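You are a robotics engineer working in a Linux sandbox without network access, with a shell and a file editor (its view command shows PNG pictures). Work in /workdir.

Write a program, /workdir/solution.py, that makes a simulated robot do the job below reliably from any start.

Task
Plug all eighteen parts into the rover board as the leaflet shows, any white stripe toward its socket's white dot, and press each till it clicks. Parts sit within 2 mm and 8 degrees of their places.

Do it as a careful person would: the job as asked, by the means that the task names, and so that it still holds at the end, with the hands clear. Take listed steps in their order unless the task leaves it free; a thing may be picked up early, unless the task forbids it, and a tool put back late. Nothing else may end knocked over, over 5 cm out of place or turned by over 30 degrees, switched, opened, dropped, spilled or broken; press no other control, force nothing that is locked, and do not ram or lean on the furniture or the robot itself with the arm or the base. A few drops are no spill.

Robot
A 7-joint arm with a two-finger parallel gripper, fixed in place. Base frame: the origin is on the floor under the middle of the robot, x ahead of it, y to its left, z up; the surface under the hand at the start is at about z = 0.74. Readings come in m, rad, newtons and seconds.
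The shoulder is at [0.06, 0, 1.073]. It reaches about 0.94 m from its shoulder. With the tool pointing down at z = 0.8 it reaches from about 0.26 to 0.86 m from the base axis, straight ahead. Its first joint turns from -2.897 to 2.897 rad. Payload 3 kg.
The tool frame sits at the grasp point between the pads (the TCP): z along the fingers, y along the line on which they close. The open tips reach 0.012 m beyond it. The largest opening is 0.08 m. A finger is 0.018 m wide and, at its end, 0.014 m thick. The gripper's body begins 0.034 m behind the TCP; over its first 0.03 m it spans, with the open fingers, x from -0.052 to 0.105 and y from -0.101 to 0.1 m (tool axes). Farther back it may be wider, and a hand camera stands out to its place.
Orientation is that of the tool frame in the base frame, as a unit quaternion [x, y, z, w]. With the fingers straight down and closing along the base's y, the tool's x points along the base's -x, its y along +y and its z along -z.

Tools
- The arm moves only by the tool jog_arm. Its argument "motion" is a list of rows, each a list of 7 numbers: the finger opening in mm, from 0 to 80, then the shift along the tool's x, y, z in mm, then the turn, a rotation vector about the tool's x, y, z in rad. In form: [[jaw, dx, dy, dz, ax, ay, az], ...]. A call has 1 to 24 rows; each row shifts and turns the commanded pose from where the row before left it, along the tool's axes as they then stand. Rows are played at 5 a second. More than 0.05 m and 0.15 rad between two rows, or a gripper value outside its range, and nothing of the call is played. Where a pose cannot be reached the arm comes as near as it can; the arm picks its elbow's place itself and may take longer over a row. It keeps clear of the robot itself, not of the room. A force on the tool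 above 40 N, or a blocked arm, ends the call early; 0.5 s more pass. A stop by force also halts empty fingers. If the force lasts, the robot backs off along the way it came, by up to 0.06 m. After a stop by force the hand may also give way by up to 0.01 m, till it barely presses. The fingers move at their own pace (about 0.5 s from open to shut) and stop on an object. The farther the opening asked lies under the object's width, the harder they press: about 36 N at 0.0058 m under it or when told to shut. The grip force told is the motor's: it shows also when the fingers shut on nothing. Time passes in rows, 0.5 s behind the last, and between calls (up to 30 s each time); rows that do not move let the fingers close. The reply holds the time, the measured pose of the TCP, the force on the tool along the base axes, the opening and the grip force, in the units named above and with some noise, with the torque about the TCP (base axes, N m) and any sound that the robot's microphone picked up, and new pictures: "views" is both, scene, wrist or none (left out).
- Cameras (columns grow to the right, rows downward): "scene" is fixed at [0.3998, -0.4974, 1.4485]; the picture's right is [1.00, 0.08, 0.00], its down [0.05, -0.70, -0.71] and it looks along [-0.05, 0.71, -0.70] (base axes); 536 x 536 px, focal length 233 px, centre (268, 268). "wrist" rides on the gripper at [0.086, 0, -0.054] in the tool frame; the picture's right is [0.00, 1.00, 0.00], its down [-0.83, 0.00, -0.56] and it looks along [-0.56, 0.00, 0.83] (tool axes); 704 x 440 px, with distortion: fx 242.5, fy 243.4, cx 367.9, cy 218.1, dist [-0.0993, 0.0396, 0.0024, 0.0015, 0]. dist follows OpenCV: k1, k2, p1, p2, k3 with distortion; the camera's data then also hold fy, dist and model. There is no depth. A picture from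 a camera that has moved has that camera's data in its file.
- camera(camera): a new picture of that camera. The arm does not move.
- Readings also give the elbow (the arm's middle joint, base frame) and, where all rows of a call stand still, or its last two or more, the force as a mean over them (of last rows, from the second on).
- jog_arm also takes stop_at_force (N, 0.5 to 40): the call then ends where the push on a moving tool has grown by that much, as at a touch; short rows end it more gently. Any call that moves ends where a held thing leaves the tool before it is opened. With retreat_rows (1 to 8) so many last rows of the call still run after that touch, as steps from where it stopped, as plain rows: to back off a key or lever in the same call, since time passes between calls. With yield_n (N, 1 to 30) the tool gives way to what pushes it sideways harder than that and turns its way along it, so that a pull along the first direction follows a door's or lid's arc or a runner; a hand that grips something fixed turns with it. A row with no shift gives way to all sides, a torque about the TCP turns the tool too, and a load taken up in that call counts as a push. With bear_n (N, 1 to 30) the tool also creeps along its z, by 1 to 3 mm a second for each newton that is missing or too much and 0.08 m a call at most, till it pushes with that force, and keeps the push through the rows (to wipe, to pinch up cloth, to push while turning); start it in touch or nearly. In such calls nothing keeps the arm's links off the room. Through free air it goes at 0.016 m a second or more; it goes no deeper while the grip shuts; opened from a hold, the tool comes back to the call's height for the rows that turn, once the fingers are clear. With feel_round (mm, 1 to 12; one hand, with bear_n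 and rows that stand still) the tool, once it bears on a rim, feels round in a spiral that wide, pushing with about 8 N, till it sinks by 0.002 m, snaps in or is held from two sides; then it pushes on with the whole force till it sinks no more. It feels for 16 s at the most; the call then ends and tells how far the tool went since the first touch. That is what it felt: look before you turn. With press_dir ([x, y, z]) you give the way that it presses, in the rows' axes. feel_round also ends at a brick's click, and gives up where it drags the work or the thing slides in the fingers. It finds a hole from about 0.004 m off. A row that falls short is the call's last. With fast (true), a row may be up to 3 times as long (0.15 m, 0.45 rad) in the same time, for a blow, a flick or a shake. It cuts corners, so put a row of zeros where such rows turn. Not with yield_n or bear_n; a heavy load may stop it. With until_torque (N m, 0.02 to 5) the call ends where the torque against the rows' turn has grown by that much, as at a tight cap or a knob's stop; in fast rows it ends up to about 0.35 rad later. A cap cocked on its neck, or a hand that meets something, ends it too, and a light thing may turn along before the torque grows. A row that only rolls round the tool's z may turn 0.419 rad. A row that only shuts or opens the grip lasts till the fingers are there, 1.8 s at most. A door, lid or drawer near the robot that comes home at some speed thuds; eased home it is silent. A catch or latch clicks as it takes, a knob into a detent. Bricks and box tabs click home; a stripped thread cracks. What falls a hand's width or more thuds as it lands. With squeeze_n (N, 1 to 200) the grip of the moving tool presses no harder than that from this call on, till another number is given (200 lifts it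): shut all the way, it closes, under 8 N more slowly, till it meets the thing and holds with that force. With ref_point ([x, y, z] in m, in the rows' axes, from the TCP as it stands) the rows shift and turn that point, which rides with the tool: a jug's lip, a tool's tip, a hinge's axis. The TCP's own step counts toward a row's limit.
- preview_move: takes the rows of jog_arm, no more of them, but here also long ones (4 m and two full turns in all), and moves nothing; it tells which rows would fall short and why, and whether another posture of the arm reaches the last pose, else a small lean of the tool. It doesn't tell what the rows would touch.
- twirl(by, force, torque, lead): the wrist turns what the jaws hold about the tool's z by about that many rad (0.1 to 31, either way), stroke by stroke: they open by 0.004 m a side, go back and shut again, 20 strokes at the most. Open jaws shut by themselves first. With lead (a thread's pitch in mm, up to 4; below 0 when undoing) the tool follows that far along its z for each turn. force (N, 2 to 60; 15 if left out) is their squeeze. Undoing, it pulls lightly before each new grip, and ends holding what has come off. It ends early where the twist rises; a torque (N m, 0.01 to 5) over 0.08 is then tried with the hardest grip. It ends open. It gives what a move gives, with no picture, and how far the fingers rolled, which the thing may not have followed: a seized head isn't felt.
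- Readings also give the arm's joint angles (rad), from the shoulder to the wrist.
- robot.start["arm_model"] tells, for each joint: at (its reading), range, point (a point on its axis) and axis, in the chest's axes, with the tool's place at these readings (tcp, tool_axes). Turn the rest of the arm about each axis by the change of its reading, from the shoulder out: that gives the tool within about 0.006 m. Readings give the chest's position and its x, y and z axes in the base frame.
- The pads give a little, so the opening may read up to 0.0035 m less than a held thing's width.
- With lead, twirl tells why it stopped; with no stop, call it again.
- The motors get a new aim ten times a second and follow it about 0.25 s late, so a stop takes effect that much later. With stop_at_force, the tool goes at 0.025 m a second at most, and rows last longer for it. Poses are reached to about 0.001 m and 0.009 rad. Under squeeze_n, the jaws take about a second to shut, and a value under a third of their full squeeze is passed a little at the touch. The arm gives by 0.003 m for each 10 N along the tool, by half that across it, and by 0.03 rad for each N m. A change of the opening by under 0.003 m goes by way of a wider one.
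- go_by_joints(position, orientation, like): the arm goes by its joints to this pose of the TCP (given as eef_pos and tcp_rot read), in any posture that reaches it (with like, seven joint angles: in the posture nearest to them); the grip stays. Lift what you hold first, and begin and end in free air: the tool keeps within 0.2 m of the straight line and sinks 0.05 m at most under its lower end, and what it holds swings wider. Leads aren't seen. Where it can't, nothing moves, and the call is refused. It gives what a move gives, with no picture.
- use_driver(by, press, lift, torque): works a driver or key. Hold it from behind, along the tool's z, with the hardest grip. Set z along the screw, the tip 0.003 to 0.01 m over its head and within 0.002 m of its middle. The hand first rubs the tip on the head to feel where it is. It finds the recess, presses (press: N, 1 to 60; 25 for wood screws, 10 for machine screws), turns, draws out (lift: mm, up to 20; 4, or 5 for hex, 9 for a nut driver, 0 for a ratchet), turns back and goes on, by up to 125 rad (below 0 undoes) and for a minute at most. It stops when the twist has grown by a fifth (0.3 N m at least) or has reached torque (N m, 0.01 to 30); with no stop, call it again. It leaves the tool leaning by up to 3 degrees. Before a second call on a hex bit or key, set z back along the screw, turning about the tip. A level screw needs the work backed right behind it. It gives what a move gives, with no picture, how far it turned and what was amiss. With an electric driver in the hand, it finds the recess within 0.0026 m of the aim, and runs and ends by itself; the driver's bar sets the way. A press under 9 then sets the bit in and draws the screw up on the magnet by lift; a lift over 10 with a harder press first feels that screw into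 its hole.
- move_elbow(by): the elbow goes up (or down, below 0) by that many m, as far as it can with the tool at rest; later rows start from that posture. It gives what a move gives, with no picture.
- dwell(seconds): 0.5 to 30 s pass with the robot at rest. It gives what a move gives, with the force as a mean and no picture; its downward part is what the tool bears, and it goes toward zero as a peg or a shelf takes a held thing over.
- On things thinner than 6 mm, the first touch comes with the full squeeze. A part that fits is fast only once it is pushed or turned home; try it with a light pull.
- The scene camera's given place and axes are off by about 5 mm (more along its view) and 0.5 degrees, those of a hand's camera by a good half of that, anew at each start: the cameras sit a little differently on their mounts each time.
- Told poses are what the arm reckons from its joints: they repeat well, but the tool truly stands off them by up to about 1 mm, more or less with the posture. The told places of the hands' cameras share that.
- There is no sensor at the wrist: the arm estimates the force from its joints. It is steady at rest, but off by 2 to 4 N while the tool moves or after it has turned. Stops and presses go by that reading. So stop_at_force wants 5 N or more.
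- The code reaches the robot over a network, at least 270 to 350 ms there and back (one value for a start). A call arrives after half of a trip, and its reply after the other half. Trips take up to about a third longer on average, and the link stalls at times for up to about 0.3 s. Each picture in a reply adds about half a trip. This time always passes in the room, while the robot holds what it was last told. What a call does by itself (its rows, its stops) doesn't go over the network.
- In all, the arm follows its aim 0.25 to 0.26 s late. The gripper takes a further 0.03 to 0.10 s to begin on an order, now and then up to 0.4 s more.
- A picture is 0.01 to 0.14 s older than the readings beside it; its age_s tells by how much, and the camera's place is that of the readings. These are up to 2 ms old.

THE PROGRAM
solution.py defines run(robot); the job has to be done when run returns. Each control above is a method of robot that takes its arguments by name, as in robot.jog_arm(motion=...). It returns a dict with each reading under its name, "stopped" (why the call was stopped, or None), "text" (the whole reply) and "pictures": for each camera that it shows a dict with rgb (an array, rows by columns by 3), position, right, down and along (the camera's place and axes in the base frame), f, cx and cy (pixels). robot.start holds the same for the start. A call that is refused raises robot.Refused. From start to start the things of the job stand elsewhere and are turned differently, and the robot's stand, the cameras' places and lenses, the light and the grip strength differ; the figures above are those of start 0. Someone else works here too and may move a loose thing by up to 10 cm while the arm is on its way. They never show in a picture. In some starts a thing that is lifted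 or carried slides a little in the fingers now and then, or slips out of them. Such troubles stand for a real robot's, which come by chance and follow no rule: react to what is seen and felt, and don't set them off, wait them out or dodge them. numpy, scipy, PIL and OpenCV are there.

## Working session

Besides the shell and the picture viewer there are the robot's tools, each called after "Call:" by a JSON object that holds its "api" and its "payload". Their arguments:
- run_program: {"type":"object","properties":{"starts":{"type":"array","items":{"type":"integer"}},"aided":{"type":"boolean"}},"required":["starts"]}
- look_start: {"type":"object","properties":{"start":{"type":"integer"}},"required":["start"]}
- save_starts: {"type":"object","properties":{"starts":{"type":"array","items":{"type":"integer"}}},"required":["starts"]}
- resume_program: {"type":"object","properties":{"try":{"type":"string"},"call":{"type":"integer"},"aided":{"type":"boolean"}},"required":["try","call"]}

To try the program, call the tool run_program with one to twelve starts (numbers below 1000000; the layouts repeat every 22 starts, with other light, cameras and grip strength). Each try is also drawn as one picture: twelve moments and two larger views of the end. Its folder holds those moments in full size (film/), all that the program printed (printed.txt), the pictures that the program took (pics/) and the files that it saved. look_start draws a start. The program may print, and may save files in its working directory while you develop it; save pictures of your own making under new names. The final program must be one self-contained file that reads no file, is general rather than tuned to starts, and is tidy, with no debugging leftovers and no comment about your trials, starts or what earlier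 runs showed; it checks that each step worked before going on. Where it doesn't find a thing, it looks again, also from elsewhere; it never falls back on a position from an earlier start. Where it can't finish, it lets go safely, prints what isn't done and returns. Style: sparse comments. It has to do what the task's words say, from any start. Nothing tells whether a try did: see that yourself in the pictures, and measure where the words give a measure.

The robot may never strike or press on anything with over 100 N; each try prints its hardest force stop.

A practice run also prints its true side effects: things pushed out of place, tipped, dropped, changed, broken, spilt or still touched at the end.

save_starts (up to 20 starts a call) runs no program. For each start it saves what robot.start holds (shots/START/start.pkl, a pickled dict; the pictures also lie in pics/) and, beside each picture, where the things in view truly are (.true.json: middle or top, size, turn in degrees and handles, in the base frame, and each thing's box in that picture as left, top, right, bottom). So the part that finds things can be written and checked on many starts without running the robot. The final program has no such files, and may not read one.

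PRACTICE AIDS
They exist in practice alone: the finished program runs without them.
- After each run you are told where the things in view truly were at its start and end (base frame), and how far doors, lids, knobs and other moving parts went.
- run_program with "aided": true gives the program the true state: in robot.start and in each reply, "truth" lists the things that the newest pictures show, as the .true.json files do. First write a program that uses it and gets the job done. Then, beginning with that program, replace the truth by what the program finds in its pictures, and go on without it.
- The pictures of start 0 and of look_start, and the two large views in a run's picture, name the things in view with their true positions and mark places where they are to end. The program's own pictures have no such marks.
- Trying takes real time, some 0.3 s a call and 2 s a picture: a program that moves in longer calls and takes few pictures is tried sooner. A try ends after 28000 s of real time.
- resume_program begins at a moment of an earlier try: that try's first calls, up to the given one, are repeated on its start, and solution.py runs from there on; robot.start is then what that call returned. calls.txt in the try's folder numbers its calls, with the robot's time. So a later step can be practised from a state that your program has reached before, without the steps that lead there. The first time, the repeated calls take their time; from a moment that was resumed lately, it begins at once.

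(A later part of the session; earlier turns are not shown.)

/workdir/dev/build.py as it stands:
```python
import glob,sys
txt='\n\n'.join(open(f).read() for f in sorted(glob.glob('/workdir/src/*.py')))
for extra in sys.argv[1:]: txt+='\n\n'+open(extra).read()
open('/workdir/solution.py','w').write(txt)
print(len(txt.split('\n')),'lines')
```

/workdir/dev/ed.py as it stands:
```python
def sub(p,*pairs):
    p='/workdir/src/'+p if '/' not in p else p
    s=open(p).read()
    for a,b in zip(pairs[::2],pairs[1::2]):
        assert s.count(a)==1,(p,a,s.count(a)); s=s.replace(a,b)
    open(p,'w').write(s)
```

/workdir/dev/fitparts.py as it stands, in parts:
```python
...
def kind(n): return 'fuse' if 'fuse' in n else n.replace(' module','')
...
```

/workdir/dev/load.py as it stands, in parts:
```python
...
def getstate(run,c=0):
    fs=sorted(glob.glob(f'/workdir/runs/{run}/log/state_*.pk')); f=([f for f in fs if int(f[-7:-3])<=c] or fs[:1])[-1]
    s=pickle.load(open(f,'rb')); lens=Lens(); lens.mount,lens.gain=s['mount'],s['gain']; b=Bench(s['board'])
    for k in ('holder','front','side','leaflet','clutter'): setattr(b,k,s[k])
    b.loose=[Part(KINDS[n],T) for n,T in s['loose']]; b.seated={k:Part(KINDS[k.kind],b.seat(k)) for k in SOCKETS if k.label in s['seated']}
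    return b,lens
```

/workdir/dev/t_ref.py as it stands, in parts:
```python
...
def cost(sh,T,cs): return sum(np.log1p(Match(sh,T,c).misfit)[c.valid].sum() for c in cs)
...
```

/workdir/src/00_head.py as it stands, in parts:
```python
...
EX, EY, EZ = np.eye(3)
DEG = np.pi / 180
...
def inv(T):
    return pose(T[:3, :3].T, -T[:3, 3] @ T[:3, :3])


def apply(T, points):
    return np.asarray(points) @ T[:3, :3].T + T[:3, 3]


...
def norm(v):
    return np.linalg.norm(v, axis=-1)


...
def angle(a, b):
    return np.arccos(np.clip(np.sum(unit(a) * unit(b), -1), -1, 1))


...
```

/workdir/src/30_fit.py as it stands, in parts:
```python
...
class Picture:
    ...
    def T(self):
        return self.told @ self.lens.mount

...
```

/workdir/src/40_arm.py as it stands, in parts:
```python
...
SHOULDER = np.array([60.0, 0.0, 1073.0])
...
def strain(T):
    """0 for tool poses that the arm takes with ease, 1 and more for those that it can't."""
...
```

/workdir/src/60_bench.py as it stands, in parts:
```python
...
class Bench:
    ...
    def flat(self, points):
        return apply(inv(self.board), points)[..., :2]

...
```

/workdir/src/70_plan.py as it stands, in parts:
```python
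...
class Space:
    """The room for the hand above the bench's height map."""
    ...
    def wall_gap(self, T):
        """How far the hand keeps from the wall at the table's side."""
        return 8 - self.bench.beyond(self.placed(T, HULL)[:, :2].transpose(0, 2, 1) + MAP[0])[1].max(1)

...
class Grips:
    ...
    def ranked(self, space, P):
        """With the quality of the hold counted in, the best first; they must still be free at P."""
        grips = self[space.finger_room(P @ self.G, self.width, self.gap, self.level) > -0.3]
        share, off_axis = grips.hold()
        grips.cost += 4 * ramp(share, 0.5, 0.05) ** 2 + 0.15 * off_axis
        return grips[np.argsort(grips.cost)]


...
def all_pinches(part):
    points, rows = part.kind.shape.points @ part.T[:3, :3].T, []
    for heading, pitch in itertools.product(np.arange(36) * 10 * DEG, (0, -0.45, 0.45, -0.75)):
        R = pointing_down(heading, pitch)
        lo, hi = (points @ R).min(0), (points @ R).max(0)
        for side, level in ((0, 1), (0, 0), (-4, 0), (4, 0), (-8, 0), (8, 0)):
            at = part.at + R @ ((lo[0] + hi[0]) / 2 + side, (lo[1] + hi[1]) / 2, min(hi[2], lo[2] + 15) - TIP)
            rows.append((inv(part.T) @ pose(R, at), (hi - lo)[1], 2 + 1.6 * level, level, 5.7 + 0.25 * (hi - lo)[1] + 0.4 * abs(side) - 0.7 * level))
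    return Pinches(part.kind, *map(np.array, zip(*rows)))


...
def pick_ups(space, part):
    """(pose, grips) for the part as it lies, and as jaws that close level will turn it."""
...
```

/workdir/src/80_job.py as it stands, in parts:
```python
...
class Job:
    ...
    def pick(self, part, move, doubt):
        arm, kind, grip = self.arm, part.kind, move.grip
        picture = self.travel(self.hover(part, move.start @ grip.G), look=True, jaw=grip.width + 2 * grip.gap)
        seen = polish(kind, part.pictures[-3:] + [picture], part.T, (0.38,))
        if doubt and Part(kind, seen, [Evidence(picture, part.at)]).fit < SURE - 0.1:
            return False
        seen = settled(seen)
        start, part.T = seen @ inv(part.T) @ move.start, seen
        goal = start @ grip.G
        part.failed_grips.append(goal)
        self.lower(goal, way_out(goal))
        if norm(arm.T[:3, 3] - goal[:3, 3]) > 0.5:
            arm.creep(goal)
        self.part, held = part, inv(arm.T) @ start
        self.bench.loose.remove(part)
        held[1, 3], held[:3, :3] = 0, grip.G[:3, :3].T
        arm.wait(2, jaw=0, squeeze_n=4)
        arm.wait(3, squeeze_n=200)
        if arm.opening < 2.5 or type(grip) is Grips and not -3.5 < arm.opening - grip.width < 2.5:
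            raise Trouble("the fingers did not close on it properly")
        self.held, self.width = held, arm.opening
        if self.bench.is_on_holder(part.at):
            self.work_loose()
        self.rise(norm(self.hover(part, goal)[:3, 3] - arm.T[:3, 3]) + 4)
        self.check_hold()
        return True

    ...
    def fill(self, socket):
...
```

```bash
cd /workdir; cat src/60_bench.py
```

```text
# ---------------------------------------------------------------- the bench

AREA = np.array([-440.0, -360.0]), np.array([440.0, 120.0])
MAP = np.array([-640.0, -560.0]), np.array([660.0, 380.0])
LEAFLET_WIDTH, LEAFLET_SLOPE = 420.0, 1.4
SURE = 0.34


def grid_points(lo, hi, step):
    return np.dstack(np.meshgrid(np.arange(lo[0], hi[0], step), np.arange(lo[1], hi[1], step)))


def paint(image, points, value=1, margin=0):
    """Raise the image to a value within the outline of points given in cells."""
    lo = np.maximum(np.floor(points.min(0)).astype(int) - margin - 1, 0)
    patch = image[lo[1]:max(int(points[:, 1].max()) + margin + 2, 0), lo[0]:max(int(points[:, 0].max()) + margin + 2, 0)]
    if patch.size:
        inside = np.zeros(patch.shape, np.uint8)
        cv2.fillConvexPoly(inside, cv2.convexHull(np.round(points - lo).astype(np.int32)), 1)
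        patch[(cv2.dilate(inside, disc(margin)) > 0) & (patch < value)] = value


def disc(radius):
    return cv2.getStructuringElement(cv2.MORPH_ELLIPSE, (2 * radius + 1,) * 2) if radius > 1 else np.ones((2 * radius + 1,) * 2, np.uint8)


def find_step(slopes, lo, step, outward, offsets, length, middles, strength):
    """The straight edge of that length, about square to `outward`, that is strongest in a field of colour slopes."""
    best = -np.inf, None
    along = np.arange(middles[0] - length / 2, middles[1] + length / 2, 4)
    offsets = np.arange(*offsets)
    for a in outward + np.arange(-20, 20.1, 0.5) * DEG:
        normal, tangent = np.array([np.cos(a), np.sin(a)]), np.array([np.sin(a), -np.cos(a)])
        cells = ((offsets[:, None, None] * normal + along[:, None] * tangent - lo) / step).astype(np.float32)
        sums = np.cumsum(cv2.remap(slopes @ normal.astype(np.float32), cells, None, cv2.INTER_LINEAR), 1)
        n = int(length / 4) - 1
        score = strength((sums[:, n:] - sums[:, :-n]) / n)
        i, j = np.unravel_index(np.argmax(score), score.shape)
        if score[i, j] > best[0]:
            best = score[i, j], (offsets[i] * normal + (along[j] + length / 2) * tangent, normal)
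    return best[1]


class Bench:
    """What is known of the surroundings. Flat points are in the board's frame, heights above the floor."""

    def __init__(self, board):
        self.board, self.holder, self.loose, self.seated = board, None, [], {}
        self.front, self.side, self.leaflet = (AREA[0], -EY[:2]), (AREA[0], -EX[:2]), None
        self.clutter, self.fixed, self.disturbed = np.zeros((0, 2)), None, False

    def flat(self, points):
        return apply(inv(self.board), points)[..., :2]

    def spot(self, xy, z):
        return np.r_[apply(self.board, [*xy, 0])[:2], z]

    def plane(self, z):
        return shifted(self.board, (z - self.board[2, 3]) * EZ)

    def seat(self, socket):
        return self.board @ pose(p=socket.at + (SEAT + KINDS[socket.kind].height / 2) * EZ)

    def beyond(self, xy):
        """How far points are beyond the table's front edge, its side edge and the foot of what stands behind the board."""
        front, side = ((xy - point) @ normal for point, normal in (self.front, self.side))
        if self.leaflet is None:
            return front, side, xy[..., 1] - MOUNTING[0][1][1]
        point, normal = self.leaflet
        past_end = np.maximum(abs((xy - point) @ (normal[1], -normal[0])) - LEAFLET_WIDTH / 2 - 15, 0)
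        return front, side, np.maximum((xy - point) @ normal - 5 * past_end, xy[..., 1] - AREA[1][1] + past_end.clip(0, 8) * 10 - 80)

    def plates(self):
        return ([apply(self.board, corners(*b)) for b in (PCB, *MOUNTING)]
                + ([] if self.holder is None else [apply(self.holder, corners(*HOLDER))]))

    def hollows(self):
        """The sockets and the holder's pockets."""
        return ([apply(self.board, corners(lo, (*hi[:2], RIM))) for s in SOCKETS for lo, hi in s.boxes]
                + [apply(self.holder, at + corners((-x / 2, -y / 2, 0), (x / 2, y / 2, RIM))) for at, (x, y) in POCKETS if self.holder is not None])

    def heights(self, without=None):
        """The top of everything, in cells of 1 mm."""
        if self.fixed is None:
            xy = grid_points(*MAP, 1.0)
            front, side, behind = self.beyond(xy)
            top = np.where(front > 5, -200, np.where(xy[..., 0] > AREA[1][0] + 25, 90, 0))
            self.fixed = TABLE + np.where(side > 9, 900, np.where(behind > 0, np.maximum(top, 4 + LEAFLET_SLOPE * behind), top)).astype(np.float32)
            for points in self.plates() + self.hollows():
                paint(self.fixed, self.flat(points) - MAP[0], points[:, 2].max())
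            clutter = np.zeros(self.fixed.shape, np.float32)
            clutter[tuple((self.clutter - MAP[0]).astype(int).T[::-1])] = TABLE + 28
            self.fixed = np.maximum(self.fixed, cv2.dilate(clutter, disc(4)))
        top = self.fixed.copy()
        for part in self.loose + list(self.seated.values()):
            if part is not without:
                for lo, hi in part.kind.boxes:
                    points = apply(part.T, corners(lo, hi))
                    paint(top, self.flat(points) - MAP[0], points[:, 2].max())
        return top

    def find_edges(self, pictures):
        lo, hi, step, total, weight = AREA[0] - 60, AREA[1] + 100, 2.0, 0, 1e-9
        for picture in pictures:
            rgb, valid, distance = plan_view(picture, self.plane(TABLE), lo, hi, step)
            tone = blur(tones(rgb @ OPPONENT.T / np.float32(np.median(rgb[valid]) + 10)), 0.8) * np.float32((1, 3, 3))
            w = (cv2.erode(valid.astype(np.uint8), disc(4)) * (200 / distance) ** 6).astype(np.float32)[..., None, None]
            total += w * np.stack([cv2.Sobel(tone, -1, *d, scale=1 / 8) for d in ((1, 0), (0, 1))], -1).clip(-0.1, 0.1)
            weight += w
        slopes = total / weight
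        self.front = find_step(slopes, lo, step, -np.pi / 2, (265, 400), 600, (-5, 5), norm)
        self.side = find_step(slopes, lo, step, np.pi, (300, 480), 300, (-120, -110), lambda s: -s[..., 0])
        self.leaflet = find_step(slopes, lo, step, np.pi / 2, (92, 190), LEAFLET_WIDTH, (-150, 150), lambda s: s[..., 0])
        self.fixed = None

    def find_holder(self, pictures):
        step, total, weight = 2.0, 0, 1e-9
        for picture in pictures:
            rgb, valid, distance = plan_view(picture, self.plane(HOLDER_TOP + 5), *AREA, step)
            light = np.log(rgb.mean(2) + 10)
            w = valid * (200 / distance) ** 6
            total, weight = total + w * ramp(cv2.morphologyEx(light, cv2.MORPH_BLACKHAT, disc(6)), 0.2, 0.7), weight + w
        dark = blur((total / weight * (abs(grid_points(*AREA, step)) > -PCB[0][:2]).any(2)).astype(np.float32), 1)
        best = -1, None
        for heading in np.r_[-20:20:0.5, 160:200:0.5] * DEG:
            R, pattern = rot(EZ * heading), np.zeros((141, 261), np.float32)
            for at, (x, y) in POCKETS:
                outline = (at + [(-x / 2, -y / 2, 0), (x / 2, -y / 2, 0), (x / 2, y / 2, 0), (-x / 2, y / 2, 0)]) @ R[:2].T / step + (130, 70)
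                cv2.polylines(pattern, [np.round(outline * 16).astype(np.int32)], True, 1, 1, 8, 4)
            _, score, _, at = cv2.minMaxLoc(cv2.filter2D(dark, -1, (pattern - blur(pattern, 4)) / pattern.sum(), borderType=cv2.BORDER_CONSTANT))
            if score > best[0]:
                best = score, self.plane(HOLDER_TOP) @ pose(R, (*(AREA[0] + step * np.array(at)), 0))
        if best[0] > 0.05:
            self.fit_holder(pictures, best[1])

    def fit_holder(self, pictures, T):
        pairs = [(shape, Crop(q, apply(T, at), max(size) / 2 + 8, 0.8)) for shape, (at, size) in zip(POCKET_SHAPES, POCKETS)
                 for q in nearest(pictures, apply(T, at), 1) if norm(q.T[:3, 3] - apply(T, at)) < 260]
        if len(pairs) > 2:
            self.holder, self.fixed = refine(pairs, T, T, (3, 3, 0.02, 1e-4, 1e-4, 0.02))[0], None

    def is_on_holder(self, spot, margin=0):
        return self.holder is not None and (abs(apply(inv(self.holder), spot))[:2] < np.add(HOLDER[1][:2], margin)).all()

    def is_on_board(self, spot):
        return (self.flat(spot) > PCB[0][:2]).all() and (self.flat(spot) < PCB[1][:2]).all()

    def holder_rise(self, picture, spot):
        """How far the holder's pockets round a spot are seen to be lifted."""
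        rises, cost = np.arange(0, 10.1, 2), np.zeros(6)
        for shape, (at, size) in zip(POCKET_SHAPES, POCKETS):
            middle = apply(self.holder, at + RIM * EZ)
            from_above = unit(picture.T[:3, 3] - middle)[2] > 0.25
            if norm(middle - spot) < 125 and from_above and picture.shows(middle + corners((-8, -8, -4), (8, 8, 4))).mean() > 0.7:
                crop = Crop(picture, middle, max(size) / 2 + 14, 0.8)
                cost += [misfit(shape, shifted(self.holder, rise * EZ), [crop]) for rise in rises]
        return rises[np.argmin(cost)]

    def strangeness(self, picture, lo, hi, step, level):
        """Where a picture shows something that isn't part of the bench, laid on the plane z = level."""
        rgb, valid, _ = plan_view(picture, self.plane(level), lo, hi, step)
        eye = picture.T[:3, 3]

        def covered(solids, margin):
            mask = np.zeros(valid.shape, np.uint8)
            for points in solids:
                seen = eye + (points - eye) * ((eye[2] - level) / np.maximum(eye[2] - points[:, 2:], 10))
                paint(mask, (self.flat(seen) - lo) / step, 1, margin)
            return mask > 0

        under = self.flat(eye) + (grid_points(lo, hi, step) - self.flat(eye)) * (eye[2] - TABLE) / (eye[2] - level)
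        board = covered(self.plates()[:1], 1)
        valid &= board | (np.max(self.beyond(under), 0) < -2)
        valid &= ~covered([apply(p.T, corners(*b)) for p in self.seated.values() for b in p.kind.boxes], 2)
        if not valid.any():
            return np.zeros(valid.shape, np.float32), valid
        tone = tones(blur(rgb, 0.7) @ OPPONENT.T / np.float32(np.median(rgb[valid]) + 10))
        light, vivid, green = tone[..., 0], ramp(norm(tone[..., 1:]), 0.08, 0.16), greenness(blur(rgb, 0.7))
        open_ground = ~covered(self.hollows(), 1)
        dark = ramp(cv2.morphologyEx(light, cv2.MORPH_BLACKHAT, np.ones((int(30 / step),) * 2)), 0.4, 0.75) * open_ground
        strange = np.maximum(vivid, dark)
        if board.any():
            bright = light - cv2.medianBlur(np.uint8(np.clip(40 * light + 128, 0, 255)), 2 * int(20 / step) + 1) / 40 + 3.2
            unlike = np.maximum((1 - green) * np.maximum(vivid, ramp(bright, 0.2, 0) * open_ground), green * vivid * ramp(bright, 0.35, 0.6) * open_ground)
            strange = np.where(board, unlike, strange)
        return strange.astype(np.float32), valid

    def blobs(self, pictures, lo, hi):
        """Spots where something lies, the clearest first, and the cells under things too big to be parts."""
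        step, level, total, weight = 1.5, TABLE + 13, 0, 1e-9
        xy = grid_points(lo, hi, step)
        z = np.full(xy.shape[:2], TABLE, np.float32)
        for points in self.plates():
            paint(z, (self.flat(points) - lo) / step, points[:, 2].max())
        z += 11
        for picture in pictures:
            strange, valid = self.strangeness(picture, lo - 30, hi + 30, step, level)
            eye, height = self.flat(picture.T[:3, 3]), picture.T[2, 3]
            cells = ((eye + (xy - eye) * ((height - level) / (height - z))[..., None] - lo + 30) / step).astype(np.float32)
            w = cv2.remap(valid.astype(np.float32), cells, None, cv2.INTER_LINEAR) * (200 / np.hypot(norm(xy - eye), height - z)) ** 6
            total, weight = total + w * cv2.remap(strange, cells, None, cv2.INTER_LINEAR), weight + w
        strange = np.where(weight > 1e-3, total / weight, 0).astype(np.float32)
        big = cv2.dilate(cv2.morphologyEx(np.uint8(strange > 0.5), cv2.MORPH_OPEN, np.ones((int(36 / step),) * 2)), disc(2)) > 0
        for line in ((1, int(66 / step)), (int(66 / step), 1)):
            strange -= cv2.morphologyEx(strange, cv2.MORPH_OPEN, np.ones(line), borderValue=0)
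        mass = blur(strange * (cv2.dilate(np.uint8(big), disc(3)) == 0), 5 / step)
        peaks = np.argwhere((mass > 0.15) & (mass >= cv2.dilate(mass, disc(int(16 / step)))))
        return [self.spot(xy[i, j], z[i, j]) for i, j in sorted(peaks, key=lambda p: -mass[tuple(p)])], xy[big]

    def update(self, pictures, centre=None, radius=0.0):
        """Bring the loose parts up to date, everywhere or round a spot; there the nearest one is recognised afresh."""
        lo, hi = AREA if centre is None else (self.flat(centre) - radius - 20, self.flat(centre) + radius + 20)
        spots, clutter = self.blobs(pictures, lo, hi)
        if centre is None:
            self.clutter, self.fixed = clutter, None
        else:
            spots = [centre] + [s for s in spots if 14 < norm((s - centre)[:2]) < radius]
        for part in list(self.loose):
            views = [Evidence(q, part.at) for q in nearest(pictures, part.at, 3)] if centre is None or norm(part.at - centre) < radius else []
            if len(views) > 1 and (Part(part.kind, part.T, views).fit < SURE - 0.1 or centre is not None and norm(part.at - centre) < 12):
                self.loose.remove(part)
        for spot in spots:
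            chosen, known = nearest(pictures, spot, 4), self.loose + list(self.seated.values())
            if len(chosen) > 1 and not any(p.covers(spot, 5) for p in known):
                part = recognise(chosen, spot, KINDS.values(), 14)
                if part and part.fit > SURE and not any(p.covers(part.at, 2) for p in known):
                    part.pictures = chosen
                    self.loose.append(part)


def nearest(pictures, spot, count):
    """The pictures that show a spot best, from different sides."""
    box = spot + corners((-12, -12, -8), (12, 12, 8))
    left = [q for q in pictures if q.shows(box).mean() > 0.7 and angle(spot - q.T[:3, 3], q.T[:3, 2]) < 1.0]
    chosen = []
    while left and len(chosen) < count:
        q = min(left, key=lambda q: norm(q.T[:3, 3] - spot) * (1 + sum(ramp(angle(q.T[:3, 3] - spot, c.T[:3, 3] - spot), 0.5, 0) for c in chosen)))
        chosen.append(q)
        left.remove(q)
    return chosen
```

```bash
cd /workdir/dev; python3 - <<'E'
from ed import sub
sub('70_plan.py',"""    points, rows = part.kind.shape.points @ part.T[:3, :3].T, []
    for heading, pitch in itertools.product(np.arange(36) * 10 * DEG, (0, -0.45, 0.45, -0.75)):
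""","""    points, rows = part.kind.shape.points @ part.T[:3, :3].T, []
    leans = list(itertools.product(np.arange(36) * 10 * DEG, (0, -0.45, 0.45)))
    if norm(part.at - SHOULDER) > 900:
        # at full stretch the hand reaches farthest pointing outward
        leans += itertools.product(np.arange(120) * 3 * DEG, (-0.6, -0.7, -0.8, -0.9))
    for heading, pitch in leans:
""")
E
cat > t_far.py <<'E'
from load import *
b,_=getstate('026_start18',int(sys.argv[1]))
p=[p for p in b.loose if b.flat(p.at)[0]<-300 and b.flat(p.at)[1]>-50][0]
sp=Space(b,p)
g=pick_ups(sp,p)[-1][1]; g=g.ranked(sp,p.T); T=p.T@g.G
print(len(T))
for i in range(min(22,len(T))): print('cost %.1f strain %.2f w %.1f lv %d gap %.0f lean %.0f head %.0f'%(g.cost[i],strain(T[i]),g.width[i],g.level[i],sp.wall_gap(T[i][None])[0],np.degrees(angle(T[i,:3,2],-EZ)),np.degrees(np.arctan2(T[i,1,2],T[i,0,2]))),'centre in tool',apply(inv(T[i]),p.at))
E
python3 t_far.py 615; cat x_go.py x_fill.py
```

```text
46
cost 13.9 strain 0.86 w 24.7 lv 1 gap 12 lean 40 head 78 centre in tool [-1.49 -0.03 12.91]
cost 13.9 strain 0.69 w 24.9 lv 1 gap 11 lean 46 head 75 centre in tool [-1.42 -0.04 13.27]
cost 14.0 strain 0.76 w 24.9 lv 1 gap 14 lean 52 head 75 centre in tool [-1.27 -0.04 13.33]
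cost 14.1 strain 0.99 w 24.7 lv 1 gap 16 lean 46 head 78 centre in tool [-1.37 -0.03 13.12]
cost 14.3 strain 0.84 w 24.9 lv 1 gap 8 lean 40 head 75 centre in tool [-1.55 -0.04 13.05]
cost 14.3 strain 0.68 w 25.1 lv 1 gap 10 lean 52 head 72 centre in tool [-1.31 -0.05 13.47]
cost 14.3 strain 0.68 w 25.1 lv 1 gap 7 lean 46 head 72 centre in tool [-1.46 -0.05 13.4 ]
cost 14.6 strain 0.86 w 24.7 lv 0 gap 12 lean 40 head 78 centre in tool [-1.49 -0.03 12.91]
cost 14.6 strain 0.69 w 24.9 lv 0 gap 11 lean 46 head 75 centre in tool [-1.42 -0.04 13.27]
cost 14.7 strain 0.76 w 24.9 lv 0 gap 14 lean 52 head 75 centre in tool [-1.27 -0.04 13.33]
cost 14.7 strain 0.67 w 25.1 lv 1 gap 5 lean 52 head 69 centre in tool [-1.35 -0.06 13.58]
cost 14.8 strain 0.99 w 24.7 lv 0 gap 16 lean 46 head 78 centre in tool [-1.37 -0.03 13.12]
cost 15.0 strain 0.84 w 24.9 lv 0 gap 8 lean 40 head 75 centre in tool [-1.55 -0.04 13.05]
cost 15.0 strain 0.68 w 25.1 lv 0 gap 10 lean 52 head 72 centre in tool [-1.31 -0.05 13.47]
cost 15.0 strain 0.68 w 25.1 lv 0 gap 7 lean 46 head 72 centre in tool [-1.46 -0.05 13.4 ]
cost 15.4 strain 0.67 w 25.1 lv 0 gap 5 lean 52 head 69 centre in tool [-1.35 -0.06 13.58]
cost 15.8 strain 0.79 w 24.7 lv 0 gap 14 lean 40 head 78 centre in tool [ 2.51 -0.03 12.91]
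cost 15.9 strain 0.66 w 24.9 lv 0 gap 13 lean 46 head 75 centre in tool [ 2.58 -0.04 13.27]
cost 16.1 strain 0.76 w 24.9 lv 0 gap 16 lean 52 head 75 centre in tool [ 2.73 -0.04 13.33]
cost 16.2 strain 0.74 w 24.9 lv 0 gap 10 lean 40 head 75 centre in tool [ 2.45 -0.04 13.05]
cost 16.3 strain 0.60 w 25.1 lv 0 gap 9 lean 46 head 72 centre in tool [ 2.54 -0.05 13.4 ]
cost 16.3 strain 0.62 w 25.1 lv 0 gap 11 lean 52 head 72 centre in tool [ 2.69 -0.05 13.47]
FROM='018_start3',326
def go(job,b,S):
    job.fill(S['DRIVE 2'])
    # pull it out again
    del b.seated[S['DRIVE 2']]; b.loose=[p for p in b.loose if p.kind is not KINDS['motor driver']]+[Part(KINDS['motor driver'],b.seat(S['DRIVE 2']))]; b.disturbed=False
    job.fill(S['DRIVE 2']); print([(round(z-740,1),round(f[2])) for z,f,_,_ in TR[-24:]])
def run(robot):
    job=Job(robot); s=pickle.load(open('/workdir/runs/%s/log/state_%04d.pk'%FROM,'rb')); job.arm.lens.mount,job.arm.lens.gain=s['mount'],s['gain']; b=job.bench=Bench(s['board'])
    for k in ('holder','front','side','leaflet','clutter'): setattr(b,k,s[k])
    b.loose=[Part(KINDS[n],T) for n,T in s['loose']]; b.seated={k:Part(KINDS[k.kind],b.seat(k)) for k in SOCKETS if k.label in s['seated']}
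    go(job,b,{k.label:k for k in SOCKETS})
    job.withdraw()
```

```bash
cd /workdir/dev; python3 - <<'E'
from ed import sub
sub('80_job.py',"""        self.held, self.width = held, arm.opening
""","""        # pinched by its edges, a part may still turn its narrow side to the jaws
        self.held, self.width = held, arm.opening if type(grip) is Grips else min(arm.opening, kind.size[1])
""")
E
ls ../runs/026_start18/log/state_* | sed 's/.*state_//' | tr '\n' ' '; sed -n 605,616p ../runs/026_start18/calls.txt | cut -c1-150; cat trace.py
```

```text
0030.pk 0062.pk 0101.pk 0139.pk 0173.pk 0231.pk 0266.pk 0300.pk 0335.pk 0397.pk 0432.pk 0579.pk 0612.pk 0706.pk 0792.pk 0827.pk 0862.pk 0896.pk 0937.pk 1033.pk 1141.pk 605 1422.6 s jog_arm
606 1424.1 s jog_arm
607 1425.5 s jog_arm
608 1427.0 s jog_arm
609 1428.5 s jog_arm
610 1429.9 s jog_arm
611 1431.2 s jog_arm
612 1433.4 s jog_arm
613 1437.0 s jog_arm
614 1439.9 s jog_arm
615 1442.4 s jog_arm
616 1446.3 s jog_arm
# ---- dev tracer
import pickle,time,os,sys,traceback
np.set_printoptions(precision=1,suppress=True,linewidth=200)
NAME={v:k for k,v in KINDS.items()}; LOG=[]; J=[]; T0=time.time(); _IO=np.linalg.inv(OPPONENT)
def say(*a):
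    arm=J[0].arm; print('[%d %ds r%d]'%(CALLS[0],arm.reading['time'],time.time()-T0),*a,flush=True)
CALLS=[0]; os.makedirs('log',exist_ok=True)
def d6(T): return untwist(T)*[1,1,1,57.3,57.3,57.3]
def wrap(cls,name,before=None,after=None):
    f=getattr(cls,name)
    def g(self,*a,**k):
        c=before(self,*a,**k) if before else None
        r=f(self,*a,**k)
        if after: after(self,r,c,*a,**k)
        return r
    setattr(cls,name,g)
def overlay(shape,T,q,half=24,k=2):
    c=Crop(q,T[:3,3],half,.3); rgb=np.clip(c.image@_IO.T*110/255,0,1)**.7*255; im=cv2.resize(rgb.astype(np.uint8)[...,::-1],None,fx=k,fy=k,interpolation=cv2.INTER_CUBIC)
    f=shape.shade[shape.render(c.inverse@T,c.focal*k,c.size*k)]; e=np.zeros(f.shape,bool); e[1:]|=f[1:]!=f[:-1]; e[:,1:]|=f[:,1:]!=f[:,:-1]
    im[e]=(im[e]*0.55+np.array([0,255,255])*0.45).astype(np.uint8); return im
def snap(tag,kind,T,pics):
    os.makedirs('ov',exist_ok=True); cv2.imwrite('ov/%04d_%s.jpg'%(CALLS[0],tag),np.hstack([overlay(kind.shape,T,q) for q in pics]))
def fl(T): b=J[0].bench; return np.r_[b.flat(T[:3,3]),T[2,3]-TABLE]
def truth(p):
    ts=[t for t in J[0].arm.reading.get('truth',[]) if t['name'].replace(' module','')==NAME[p.kind]]
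    if not ts: return ''
    t=min(ts,key=lambda t:norm(np.array(t['centre'])*1000-p.at)); return 'truth d%s tilt %d'%((np.array(t['centre'])*1000-p.at)@J[0].bench.board[:3,:3],t['tilt'])
def dp(p): return '%s %s tilt %.0f fit %.2f'%(NAME[p.kind],fl(p.T).round(),p.tilt/DEG,p.fit)
def _note(s,r,c,reading):
    if J:
        CALLS[0]+=1
        if CALLS[0]==1700: raise RuntimeError('too long')
        if 'wrist' in reading['pictures']:
            o=dict(reading,call=CALLS[0],pictures={'wrist':dict(reading['pictures']['wrist'],rgb=cv2.imencode('.png',reading['pictures']['wrist']['rgb'])[1])}); s.picture.call=CALLS[0]
            os.makedirs('log',exist_ok=True); pickle.dump(o,open('log/%04d.pkl'%CALLS[0],'wb'))
        extra=[l for l in reading['text'].split('\n') if 'heard' in l and 'snap' not in l or 'reach' in l or 'left' in l]
        if reading['stopped'] or extra: say('   !',(reading['stopped'] or '')[:60],[e[:150] for e in extra],fl(s.T) if J[0].bench else '',s.force,np.array(reading['joint angles']))
        TR.append((s.T[2,3],s.force.copy(),'snap' in reading['text'],s.T[:3,3].copy()))
TR=[]
wrap(Arm,'note',after=_note)
def _cf(s,r,c,stops):
    CALLS[0]+=1
    if not r: say('   preview no')
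wrap(Arm,'can_follow',after=_cf)
def state(s):
    b=s.bench; pickle.dump(dict({k:getattr(b,k) for k in ('board','holder','front','side','leaflet','clutter')},mount=s.arm.lens.mount,gain=s.arm.lens.gain,loose=[(NAME[p.kind],p.T) for p in b.loose],seated=[k.label for k in b.seated]),open('log/state_%04d.pk'%CALLS[0],'wb'))
wrap(Job,'__init__',after=lambda s,r,c,robot:J.append(s))
wrap(Job,'calibrate',after=lambda s,r,c:say('calibrated',len(r),s.bench.board[:3,3],d6(s.arm.lens.mount)))
wrap(Job,'survey',after=lambda s,r,c,*a,**k:say('survey',len(s.bench.loose),'holder',fl(s.bench.holder).round() if s.bench.holder is not None else None,s.bench.front[0],s.bench.side[0],s.bench.leaflet[0],'; '.join(dp(p) for p in s.bench.loose if p.tilt>.15 or p.fit<.45),'MISSING',collections.Counter(k.kind for k in SOCKETS if k not in s.bench.seated)-collections.Counter(NAME[p.kind] for p in s.bench.loose)))
wrap(Job,'fill',before=lambda s,k:(state(s),say('====',k.label)))
def _ins(s,r,c,spot):
    say(' inspect',fl(pose(p=spot)).round(),dp(r)+' '+truth(r) if r else 'NOTHING',len(s.bench.loose))
    if r: snap('see',r.kind,r.T,r.pictures)
wrap(Job,'inspect',after=_ins)
def _ch(s,m,c,part,socket,aside):
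    Tp,Tg=m.start@m.grip.G,m.goal@m.grip.G; d=np.degrees
    say(' plan %s c%.1f ax%s slant %.0f pick %.0f%s goal %.0f%s lv%d hold %.2f -> %s tilt %.0f'%('PLUG' if m.final else 'move' if type(m.grip) is Grips else 'pinch',m.cost,'xy'[int(abs(m.grip.G[1,1])>.5)],d(m.grip.slant),d(angle(Tp[:3,2],-EZ)),'c' if Tp[2,0]<-.05 else '',d(angle(Tg[:3,2],-EZ)),'c' if Tg[2,0]<-.05 else '',m.grip.level,type(m.grip)(m.grip.kind,m.grip.G[None],0,0,0,0).hold()[0][0],fl(m.goal).round(),d(angle(m.goal[:3,2],EZ))),'levelled' if m.start is not part.T else '')
wrap(Job,'choose',after=_ch)
wrap(Job,'pick',after=lambda s,r,c,p,m,d:say(' picked','w %.1f/%.1f'%(s.arm.opening,m.grip.width)) if r else (say(' DOUBT'),snap('doubt',p.kind,p.T,[s.arm.picture])))
def _mh(s,r,c,*a):
    say(' hold fit',np.r_[s.held[:3,3]-c[:3,3],rotvec(s.held@inv(c))*57.3],'w %.1f'%s.arm.opening,truth(Part(s.part.kind,s.arm.T@s.held))); snap('hold',s.part.kind,s.arm.T@s.held,[s.arm.picture])
wrap(Job,'measure_hold',before=lambda s,*a:s.held.copy(),after=_mh)
def _pr(s,r,c,goal):
    t=TR[c:]; f0=t[min(2,len(t)-1)][1]
    say(' press',r,' '.join('%.1f/%.0f%s'%(z-goal[2,3],f[2]-f0[2],'*' if sn else '') for z,f,sn,_ in t[2:]),'xy',((s.arm.T[:3,3]-goal[:3,3])@goal[:3,:3])[:2])
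wrap(Job,'press',before=lambda s,g:len(TR),after=_pr)
wrap(Job,'let_go',before=lambda s:say(' let go',' '.join('%.1f/%.0f'%(z-TABLE,f[2]) for z,f,_,_ in TR[-5:])) if s.held is None or abs(fl(s.arm.T@s.held)[:2]).max()>110 else 0)
def _is(s,r,c,k,pics):
    e=d6(inv(s.bench.seat(k))@POL[0])
    if not r or len(pics)==1 or norm(e[:3])>1.6 or norm(e[3:])>5: say(' seated',k.label,r,len(pics),e,truth(Part(KINDS[k.kind],s.bench.seat(k))))
    if not r: snap('seat',KINDS[k.kind],POL[0],pics)
POL=[0]; _polish=polish
def polish(*a,**k): POL[0]=_polish(*a,**k); return POL[0]
def _hr(s,r,c,q,spot):
    if r: say(' holder rise',r)
wrap(Bench,'holder_rise',after=_hr)
wrap(Arm,'go_by_joints',before=lambda s,T:say(' GO BY JOINTS',s.reading['joint angles']))
wrap(Job,'put_away',before=lambda s:say(' PUT AWAY'))
def _end(s):
    import resource; say('end rss',resource.getrusage(0).ru_maxrss//1024,'cpu',round(time.process_time()))
    if s.bench:
        state(s); print('final',' | '.join('%s %s'%(k.label,truth(Part(KINDS[k.kind],s.bench.seat(k)))[7:]) for k in SOCKETS))
wrap(Job,'withdraw',before=_end)
_work=Job.work
def work(s):
    try: _work(s)
    except Exception: traceback.print_exc(file=sys.stdout); raise
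Job.work=work
wrap(Job,'is_seated',after=_is)
```

```bash
cd /workdir/dev; cat > x_go.py <<'E'
FROM='026_start18',612
def go(job,b,S):
    job.fill(S['K2'])
E
python3 build.py trace.py x_fill.py x_go.py; for r in 026_start28 026_start50 026_start6; do grep -A14 "==== .*BUZ\|==== .*BZ\|==== HORN" ../runs/$r/printed.txt | cut -c1-220; done; grep -n "buzzer" ../src/20_models.py ../src/35_recognise.py ../src/50_board.py
```

```text
1948 lines
[583 1350s r1479] ==== BUZZER
[590 1382s r1495]  inspect [-232.  -61.    8.] buzzer [-232.  -61.    8.] tilt 2 fit 0.96 truth d[-1.4 -0.1  0.6] tilt 0 5
[591 1382s r1496]  plan PLUG c0.3 axy slant 10 pick 9c goal 10c lv1 hold 0.75 -> [105. -50.  33.] tilt 0 
[600 1403s r1503]  picked w 13.8/15.5
[601 1407s r1506]  hold fit [ 0.2 -0.1  0.  -0.1 -0.1  0.1] w 13.8 truth d[-1.5 -0.1  0.8] tilt 4
[618 1432s r1523]  press False 7.3/0 6.3/-0 5.6/3 5.5/5 5.4/9 5.4/8 5.3/10 5.2/11 5.2/14 5.2/14 5.2/16 5.3/9 5.4/6 5.5/2 xy [-1.   1.1]
[620 1439s r1528]  hold fit [-0.4 -0.1 -0.1 -0.1  0.1  0. ] w 13.8 truth d[-0.4  0.6 -0.3] tilt 0
[636 1463s r1546]  press True 7.1/0 6.6/0 5.5/3 4.9/5 4.6/6 3.7/6 2.9/8 2.7/10 2.3/11 0.5/8* 0.0/8 0.0/4 0.0/2 xy [0.3 0.3]
[638 1467s r1549]  seated BUZZER True 1 [ 0.4 -0.3 -0.2 -2.6 -0.2 -5.4] truth d[-0.1  0.4  0.4] tilt 1
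[638 1467s r1549] ==== MCU
[642 1483s r1564]  inspect [-222. -130.   16.] controller [-222. -130.   16.] tilt 5 fit 0.77 truth d[-1.  -0.2  0.1] tilt 5 4
[643 1483s r1568]  plan PLUG c0.4 axx slant 0 pick 5 goal 0 lv1 hold 0.97 -> [-91. -50.  32.] tilt 0 
[651 1501s r1577]  holder rise 2.0
[652 1503s r1578]  picked w 45.3/45.2
[654 1511s r1585]  hold fit [-0.4  0.9 -0.3  1.   0.7 -0.6] w 45.3 truth d[-0.8  0.2  0.3] tilt 6
[677 1627s r1683] ==== BUZZER
[684 1659s r1703]  inspect [-232.  -61.    8.] buzzer [-232.  -61.    8.] tilt 3 fit 0.97 truth d[ 1.  -0.2  0.7] tilt 0 5
[685 1659s r1704]  plan PLUG c0.1 axy slant 5 pick 7 goal 5 lv1 hold 0.75 -> [105. -50.  33.] tilt 0 
[694 1682s r1714]  picked w 13.7/15.5
[695 1688s r1718]  hold fit [-2.2 -0.1 -1.   0.1  0.1 -0.1] w 13.7 truth d[ 1.4 -0.1 -0.5] tilt 3
[713 1715s r1730]  press True 7.5/0 6.4/1 5.3/2 4.9/5 4.8/5 4.0/7 3.7/10 3.7/10 3.0/11 2.2/12 0.7/9* 0.3/9 0.3/4 0.3/3 0.3/1 xy [-0.1 -0.2]
[715 1718s r1732]  seated BUZZER True 1 [ 0.3  0.6  0.3 -1.7 -3.6  6.5] truth d[0.6 0.  0.4] tilt 2
[715 1718s r1732] ==== MCU
[719 1735s r1745]  inspect [-222. -131.   16.] controller [-222. -130.   16.] tilt 5 fit 0.68 truth d[ 0.7 -0.  -0. ] tilt 5 4
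[720 1735s r1748]  plan PLUG c0.4 axx slant 0 pick 5 goal 0 lv1 hold 0.97 -> [-91. -50.  32.] tilt 0 
[731 1762s r1757]  picked w 45.2/45.2
[733 1771s r1761]  hold fit [-0.3 -0.3 -0.   0.8  1.  -0.5] w 45.2 truth d[0.7 0.  0.3] tilt 4
[752 1800s r1774]  press True 7.4/0 5.9/1 5.1/3 5.1/5 4.5/8 4.5/7 4.4/9 4.3/9 4.0/10 3.8/13 3.5/13 3.0/15 0.2/11* 0.1/5 0.1/3 0.1/1 xy [0.  0.8]
[754 1804s r1776]  seated MCU True 1 [ 0.1 -0.9  1.1 -5.4 -3.9  4.1] truth d[ 1.5 -0.3  0.6] tilt 2
[754 1804s r1776] ==== GYRO
[669 1634s r1682] ==== BUZZER
[677 1666s r1702]  inspect [-232.  -61.    8.] buzzer [-232.  -61.    9.] tilt 1 fit 0.88 truth d[-0.2  0.1  0.4] tilt 0 5
[678 1666s r1703]  plan PLUG c0.1 axy slant 5 pick 5 goal 5 lv1 hold 0.75 -> [105. -50.  33.] tilt 0 
[687 1690s r1713]  picked w 13.8/15.5
[688 1695s r1716]  hold fit [-0.6 -0.  -0.2 -0.   0.2  0. ] w 13.8 truth d[ 0.6  0.2 -0.5] tilt 0
[703 1718s r1725]  press True 8.0/0 6.9/1 5.7/2 5.2/3 4.7/5 4.0/6 3.6/7 3.3/9 3.2/10 0.5/8* 0.5/4 0.5/2 xy [-0.1 -0.5]
[705 1722s r1727]  seated BUZZER True 1 [ 0.6  0.2  1.2 -4.4  0.5  0.5] truth d[-0.3  0.7  0.5] tilt 1
[705 1722s r1727] ==== MCU
[709 1738s r1738]  inspect [-222. -130.   16.] controller [-222. -130.   16.] tilt 5 fit 0.70 truth d[ 0.1  0.3 -0.4] tilt 5 4
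[710 1738s r1741]  plan PLUG c0.4 axx slant 0 pick 5 goal 0 lv1 hold 0.97 -> [-91. -50.  32.] tilt 0 
[720 1764s r1750]  picked w 45.0/45.2
[722 1772s r1755]  hold fit [-0.6 -0.4 -0.1  1.   0.9 -0.7] w 45.0 truth d[-0.3  0.2 -0.8] tilt 6
[739 1799s r1765]  press True 8.0/0 6.4/1 5.7/1 5.6/3 5.5/4 4.7/6 4.4/8 3.8/10 3.4/10 1.3/10* 1.1/9 1.1/5 1.1/3 1.1/1 xy [-0.2  0.9]
[741 1803s r1767]  seated MCU True 1 [-0.3 -0.2  0.5  1.2  3.9 -0.9] truth d[0.7 0.2 0.7] tilt 3
[741 1803s r1767] ==== GYRO
../src/20_models.py:28:       Socket("BUZZER", "buzzer", 4, 105, -50, 14.2, 6.2)])
../src/20_models.py:88:    "buzzer": Kind(pins(3, 0, 6.4) + [block("key1", 0, 0, 15.5, 15.5, 6.4, 9.2), prism("key", 0, 0, 7.3, 9.2, 18), prism("black", 0, 0, 1.6, 18, 18.1, 10)],
```

Call:
{"api": "resume_program", "payload": {"try": "026_start18", "call": 612, "aided": true}}

```text
start 18: the program ran to its end; ended at 1595 s after 63 calls; force stops 0; side effects: none; picture: runs/027_start18/film.png
truly, at the start (base frame, m): controller module middle [0.272, 0.629, 0.756], turned 157.0 degrees; gyro module middle [0.513, 0.289, 0.757], turned 42.0 degrees; radio module middle [0.437, 0.266, 0.759], turned 90.0 degrees; regulator module middle [0.642, 0.262, 0.751], turned -122.0 degrees; buzzer module middle [0.364, 0.307, 0.749], turned -28.0 degrees; motor driver module middle [0.462, 0.489, 0.748], turned -47.0 degrees; motor driver module middle [0.462, 0.767, 0.751], turned 127.0 degrees; motor driver module middle [0.181, 0.721, 0.751], turned 15.0 degrees; motor driver module middle [0.681, 0.367, 0.751], turned -94.0 degrees; relay middle [0.254, 0.514, 0.751], turned -23.0 degrees; relay middle [0.361, 0.83, 0.751], turned -163.0 degrees; terminal plug middle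 [0.298, 0.453, 0.75], turned -70.0 degrees; terminal plug middle [0.341, 0.371, 0.75], turned -16.0 degrees; terminal plug middle [0.226, 0.743, 0.75], turned -170.0 degrees; terminal plug middle [0.649, 0.406, 0.75], turned 98.0 degrees; brown fuse middle [0.383, 0.668, 0.75], turned 154.0 degrees
truly, at the end (base frame, m): controller module middle [0.272, 0.629, 0.756], turned 157.0 degrees; gyro module middle [0.513, 0.289, 0.757], turned 42.0 degrees; radio module middle [0.437, 0.266, 0.759], turned 89.0 degrees; buzzer module middle [0.364, 0.307, 0.749], turned -28.0 degrees; motor driver module middle [0.55, 0.543, 0.775], turned -58.0 degrees; motor driver module middle [0.505, 0.614, 0.774], turned -58.0 degrees; motor driver module middle [0.527, 0.579, 0.775], turned -58.0 degrees; motor driver module middle [0.482, 0.65, 0.774], turned -58.0 degrees; relay middle [0.573, 0.506, 0.775], turned -58.0 degrees; relay middle [0.595, 0.472, 0.775], turned -58.0 degrees; terminal plug middle [0.571, 0.605, 0.773], turned -58.0 degrees; terminal plug middle [0.593, 0.57, 0.774], turned -58.0 degrees; terminal plug middle [0.548, 0.641, 0.773], turned -58.0 degrees; terminal plug middle [0.526, 0.676, 0.774], turned -58.0 degrees; brown fuse middle [0.625, 0.538, 0.774], turned -58.0 degrees; red fuse middle [0.646, 0.505, 0.773], turned 122.0 degrees
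[0 1433s r461] ==== K2
[3 1443s r472]  inspect [-323.   -6.   10.] relay [-322.   -7.   11.] tilt 4 fit 0.99 truth d[0.6 0.7 0.5] tilt 0 6
[4 1443s r486]  plan pinch c15.3 axx slant 36 pick 40 goal 36 lv1 hold 1.00 -> [-217. -107.   11.] tilt 0 
[15 1486s r493]  picked w 24.0/24.5
[25 1506s r502]  let go 24.7/0 24.8/-0 23.5/1 23.4/2 23.4/4
[32 1530s r516]  inspect [-217. -107.   11.] relay [-217. -107.   11.] tilt 2 fit 1.08 truth d[0.8 0.3 0.2] tilt 0 6
[33 1530s r518]  plan PLUG c0.0 axy slant 0 pick 2 goal 0 lv1 hold 0.79 -> [105.   0.  35.] tilt 0 
[42 1558s r525]  picked w 15.1/15.5
[44 1565s r529]  hold fit [-1.3 -0.  -0.6 -0.   0.3  0. ] w 15.1 truth d[1.1 0.5 0.1] tilt 0
[60 1589s r538]  press True 7.7/0 6.4/2 5.2/4 5.0/5 4.5/6 4.2/7 3.3/8 3.3/8 3.3/9 2.8/10 0.5/7* 0.5/4 0.5/1 xy [0.2 0.3]
[62 1592s r540]  seated K2 True 1 [ 1.1  0.6  1.5  0.2  1.5 -0.5] truth d[0.9 1.7 0.5] tilt 0
[62 1592s r540] end rss 240 cpu 25
final MOTOR 1 [1.3 0.4 0.4] tilt 0 | MOTOR 2 [ 0.7  0.5 -0.6] tilt 0 | MOTOR 3 [ 1.4  0.9 -0.6] tilt 1 | MOTOR 4 [-40.6   0.9  -0.6] tilt 1 | 7.5 A [0.8 1.3 1. ] tilt 1 | 10 A [-0.   1.6  0. ] tilt 2 | 15 A [0.8 1.5 0. ] tilt 2 | DRIVE 1 [ 0.   0.3 -1. ] tilt 0 | DRIVE 2 [ 0.8  0.7 -1. ] tilt 0 | DRIVE 3 [ 0.1  0.8 -0. ] tilt 0 | DRIVE 4 [ 0.8  1.2 -0. ] tilt 0 | K1 [0.4 1.1 0.5] tilt 0 | K2 [0.9 1.7 0.5] tilt 0 | MCU  | GYRO [ 249.5 -114.9  -14.8] tilt 11 | RADIO  | 5 V  | BUZZER [  18.2 -231.7  -23.5] tilt 180
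```

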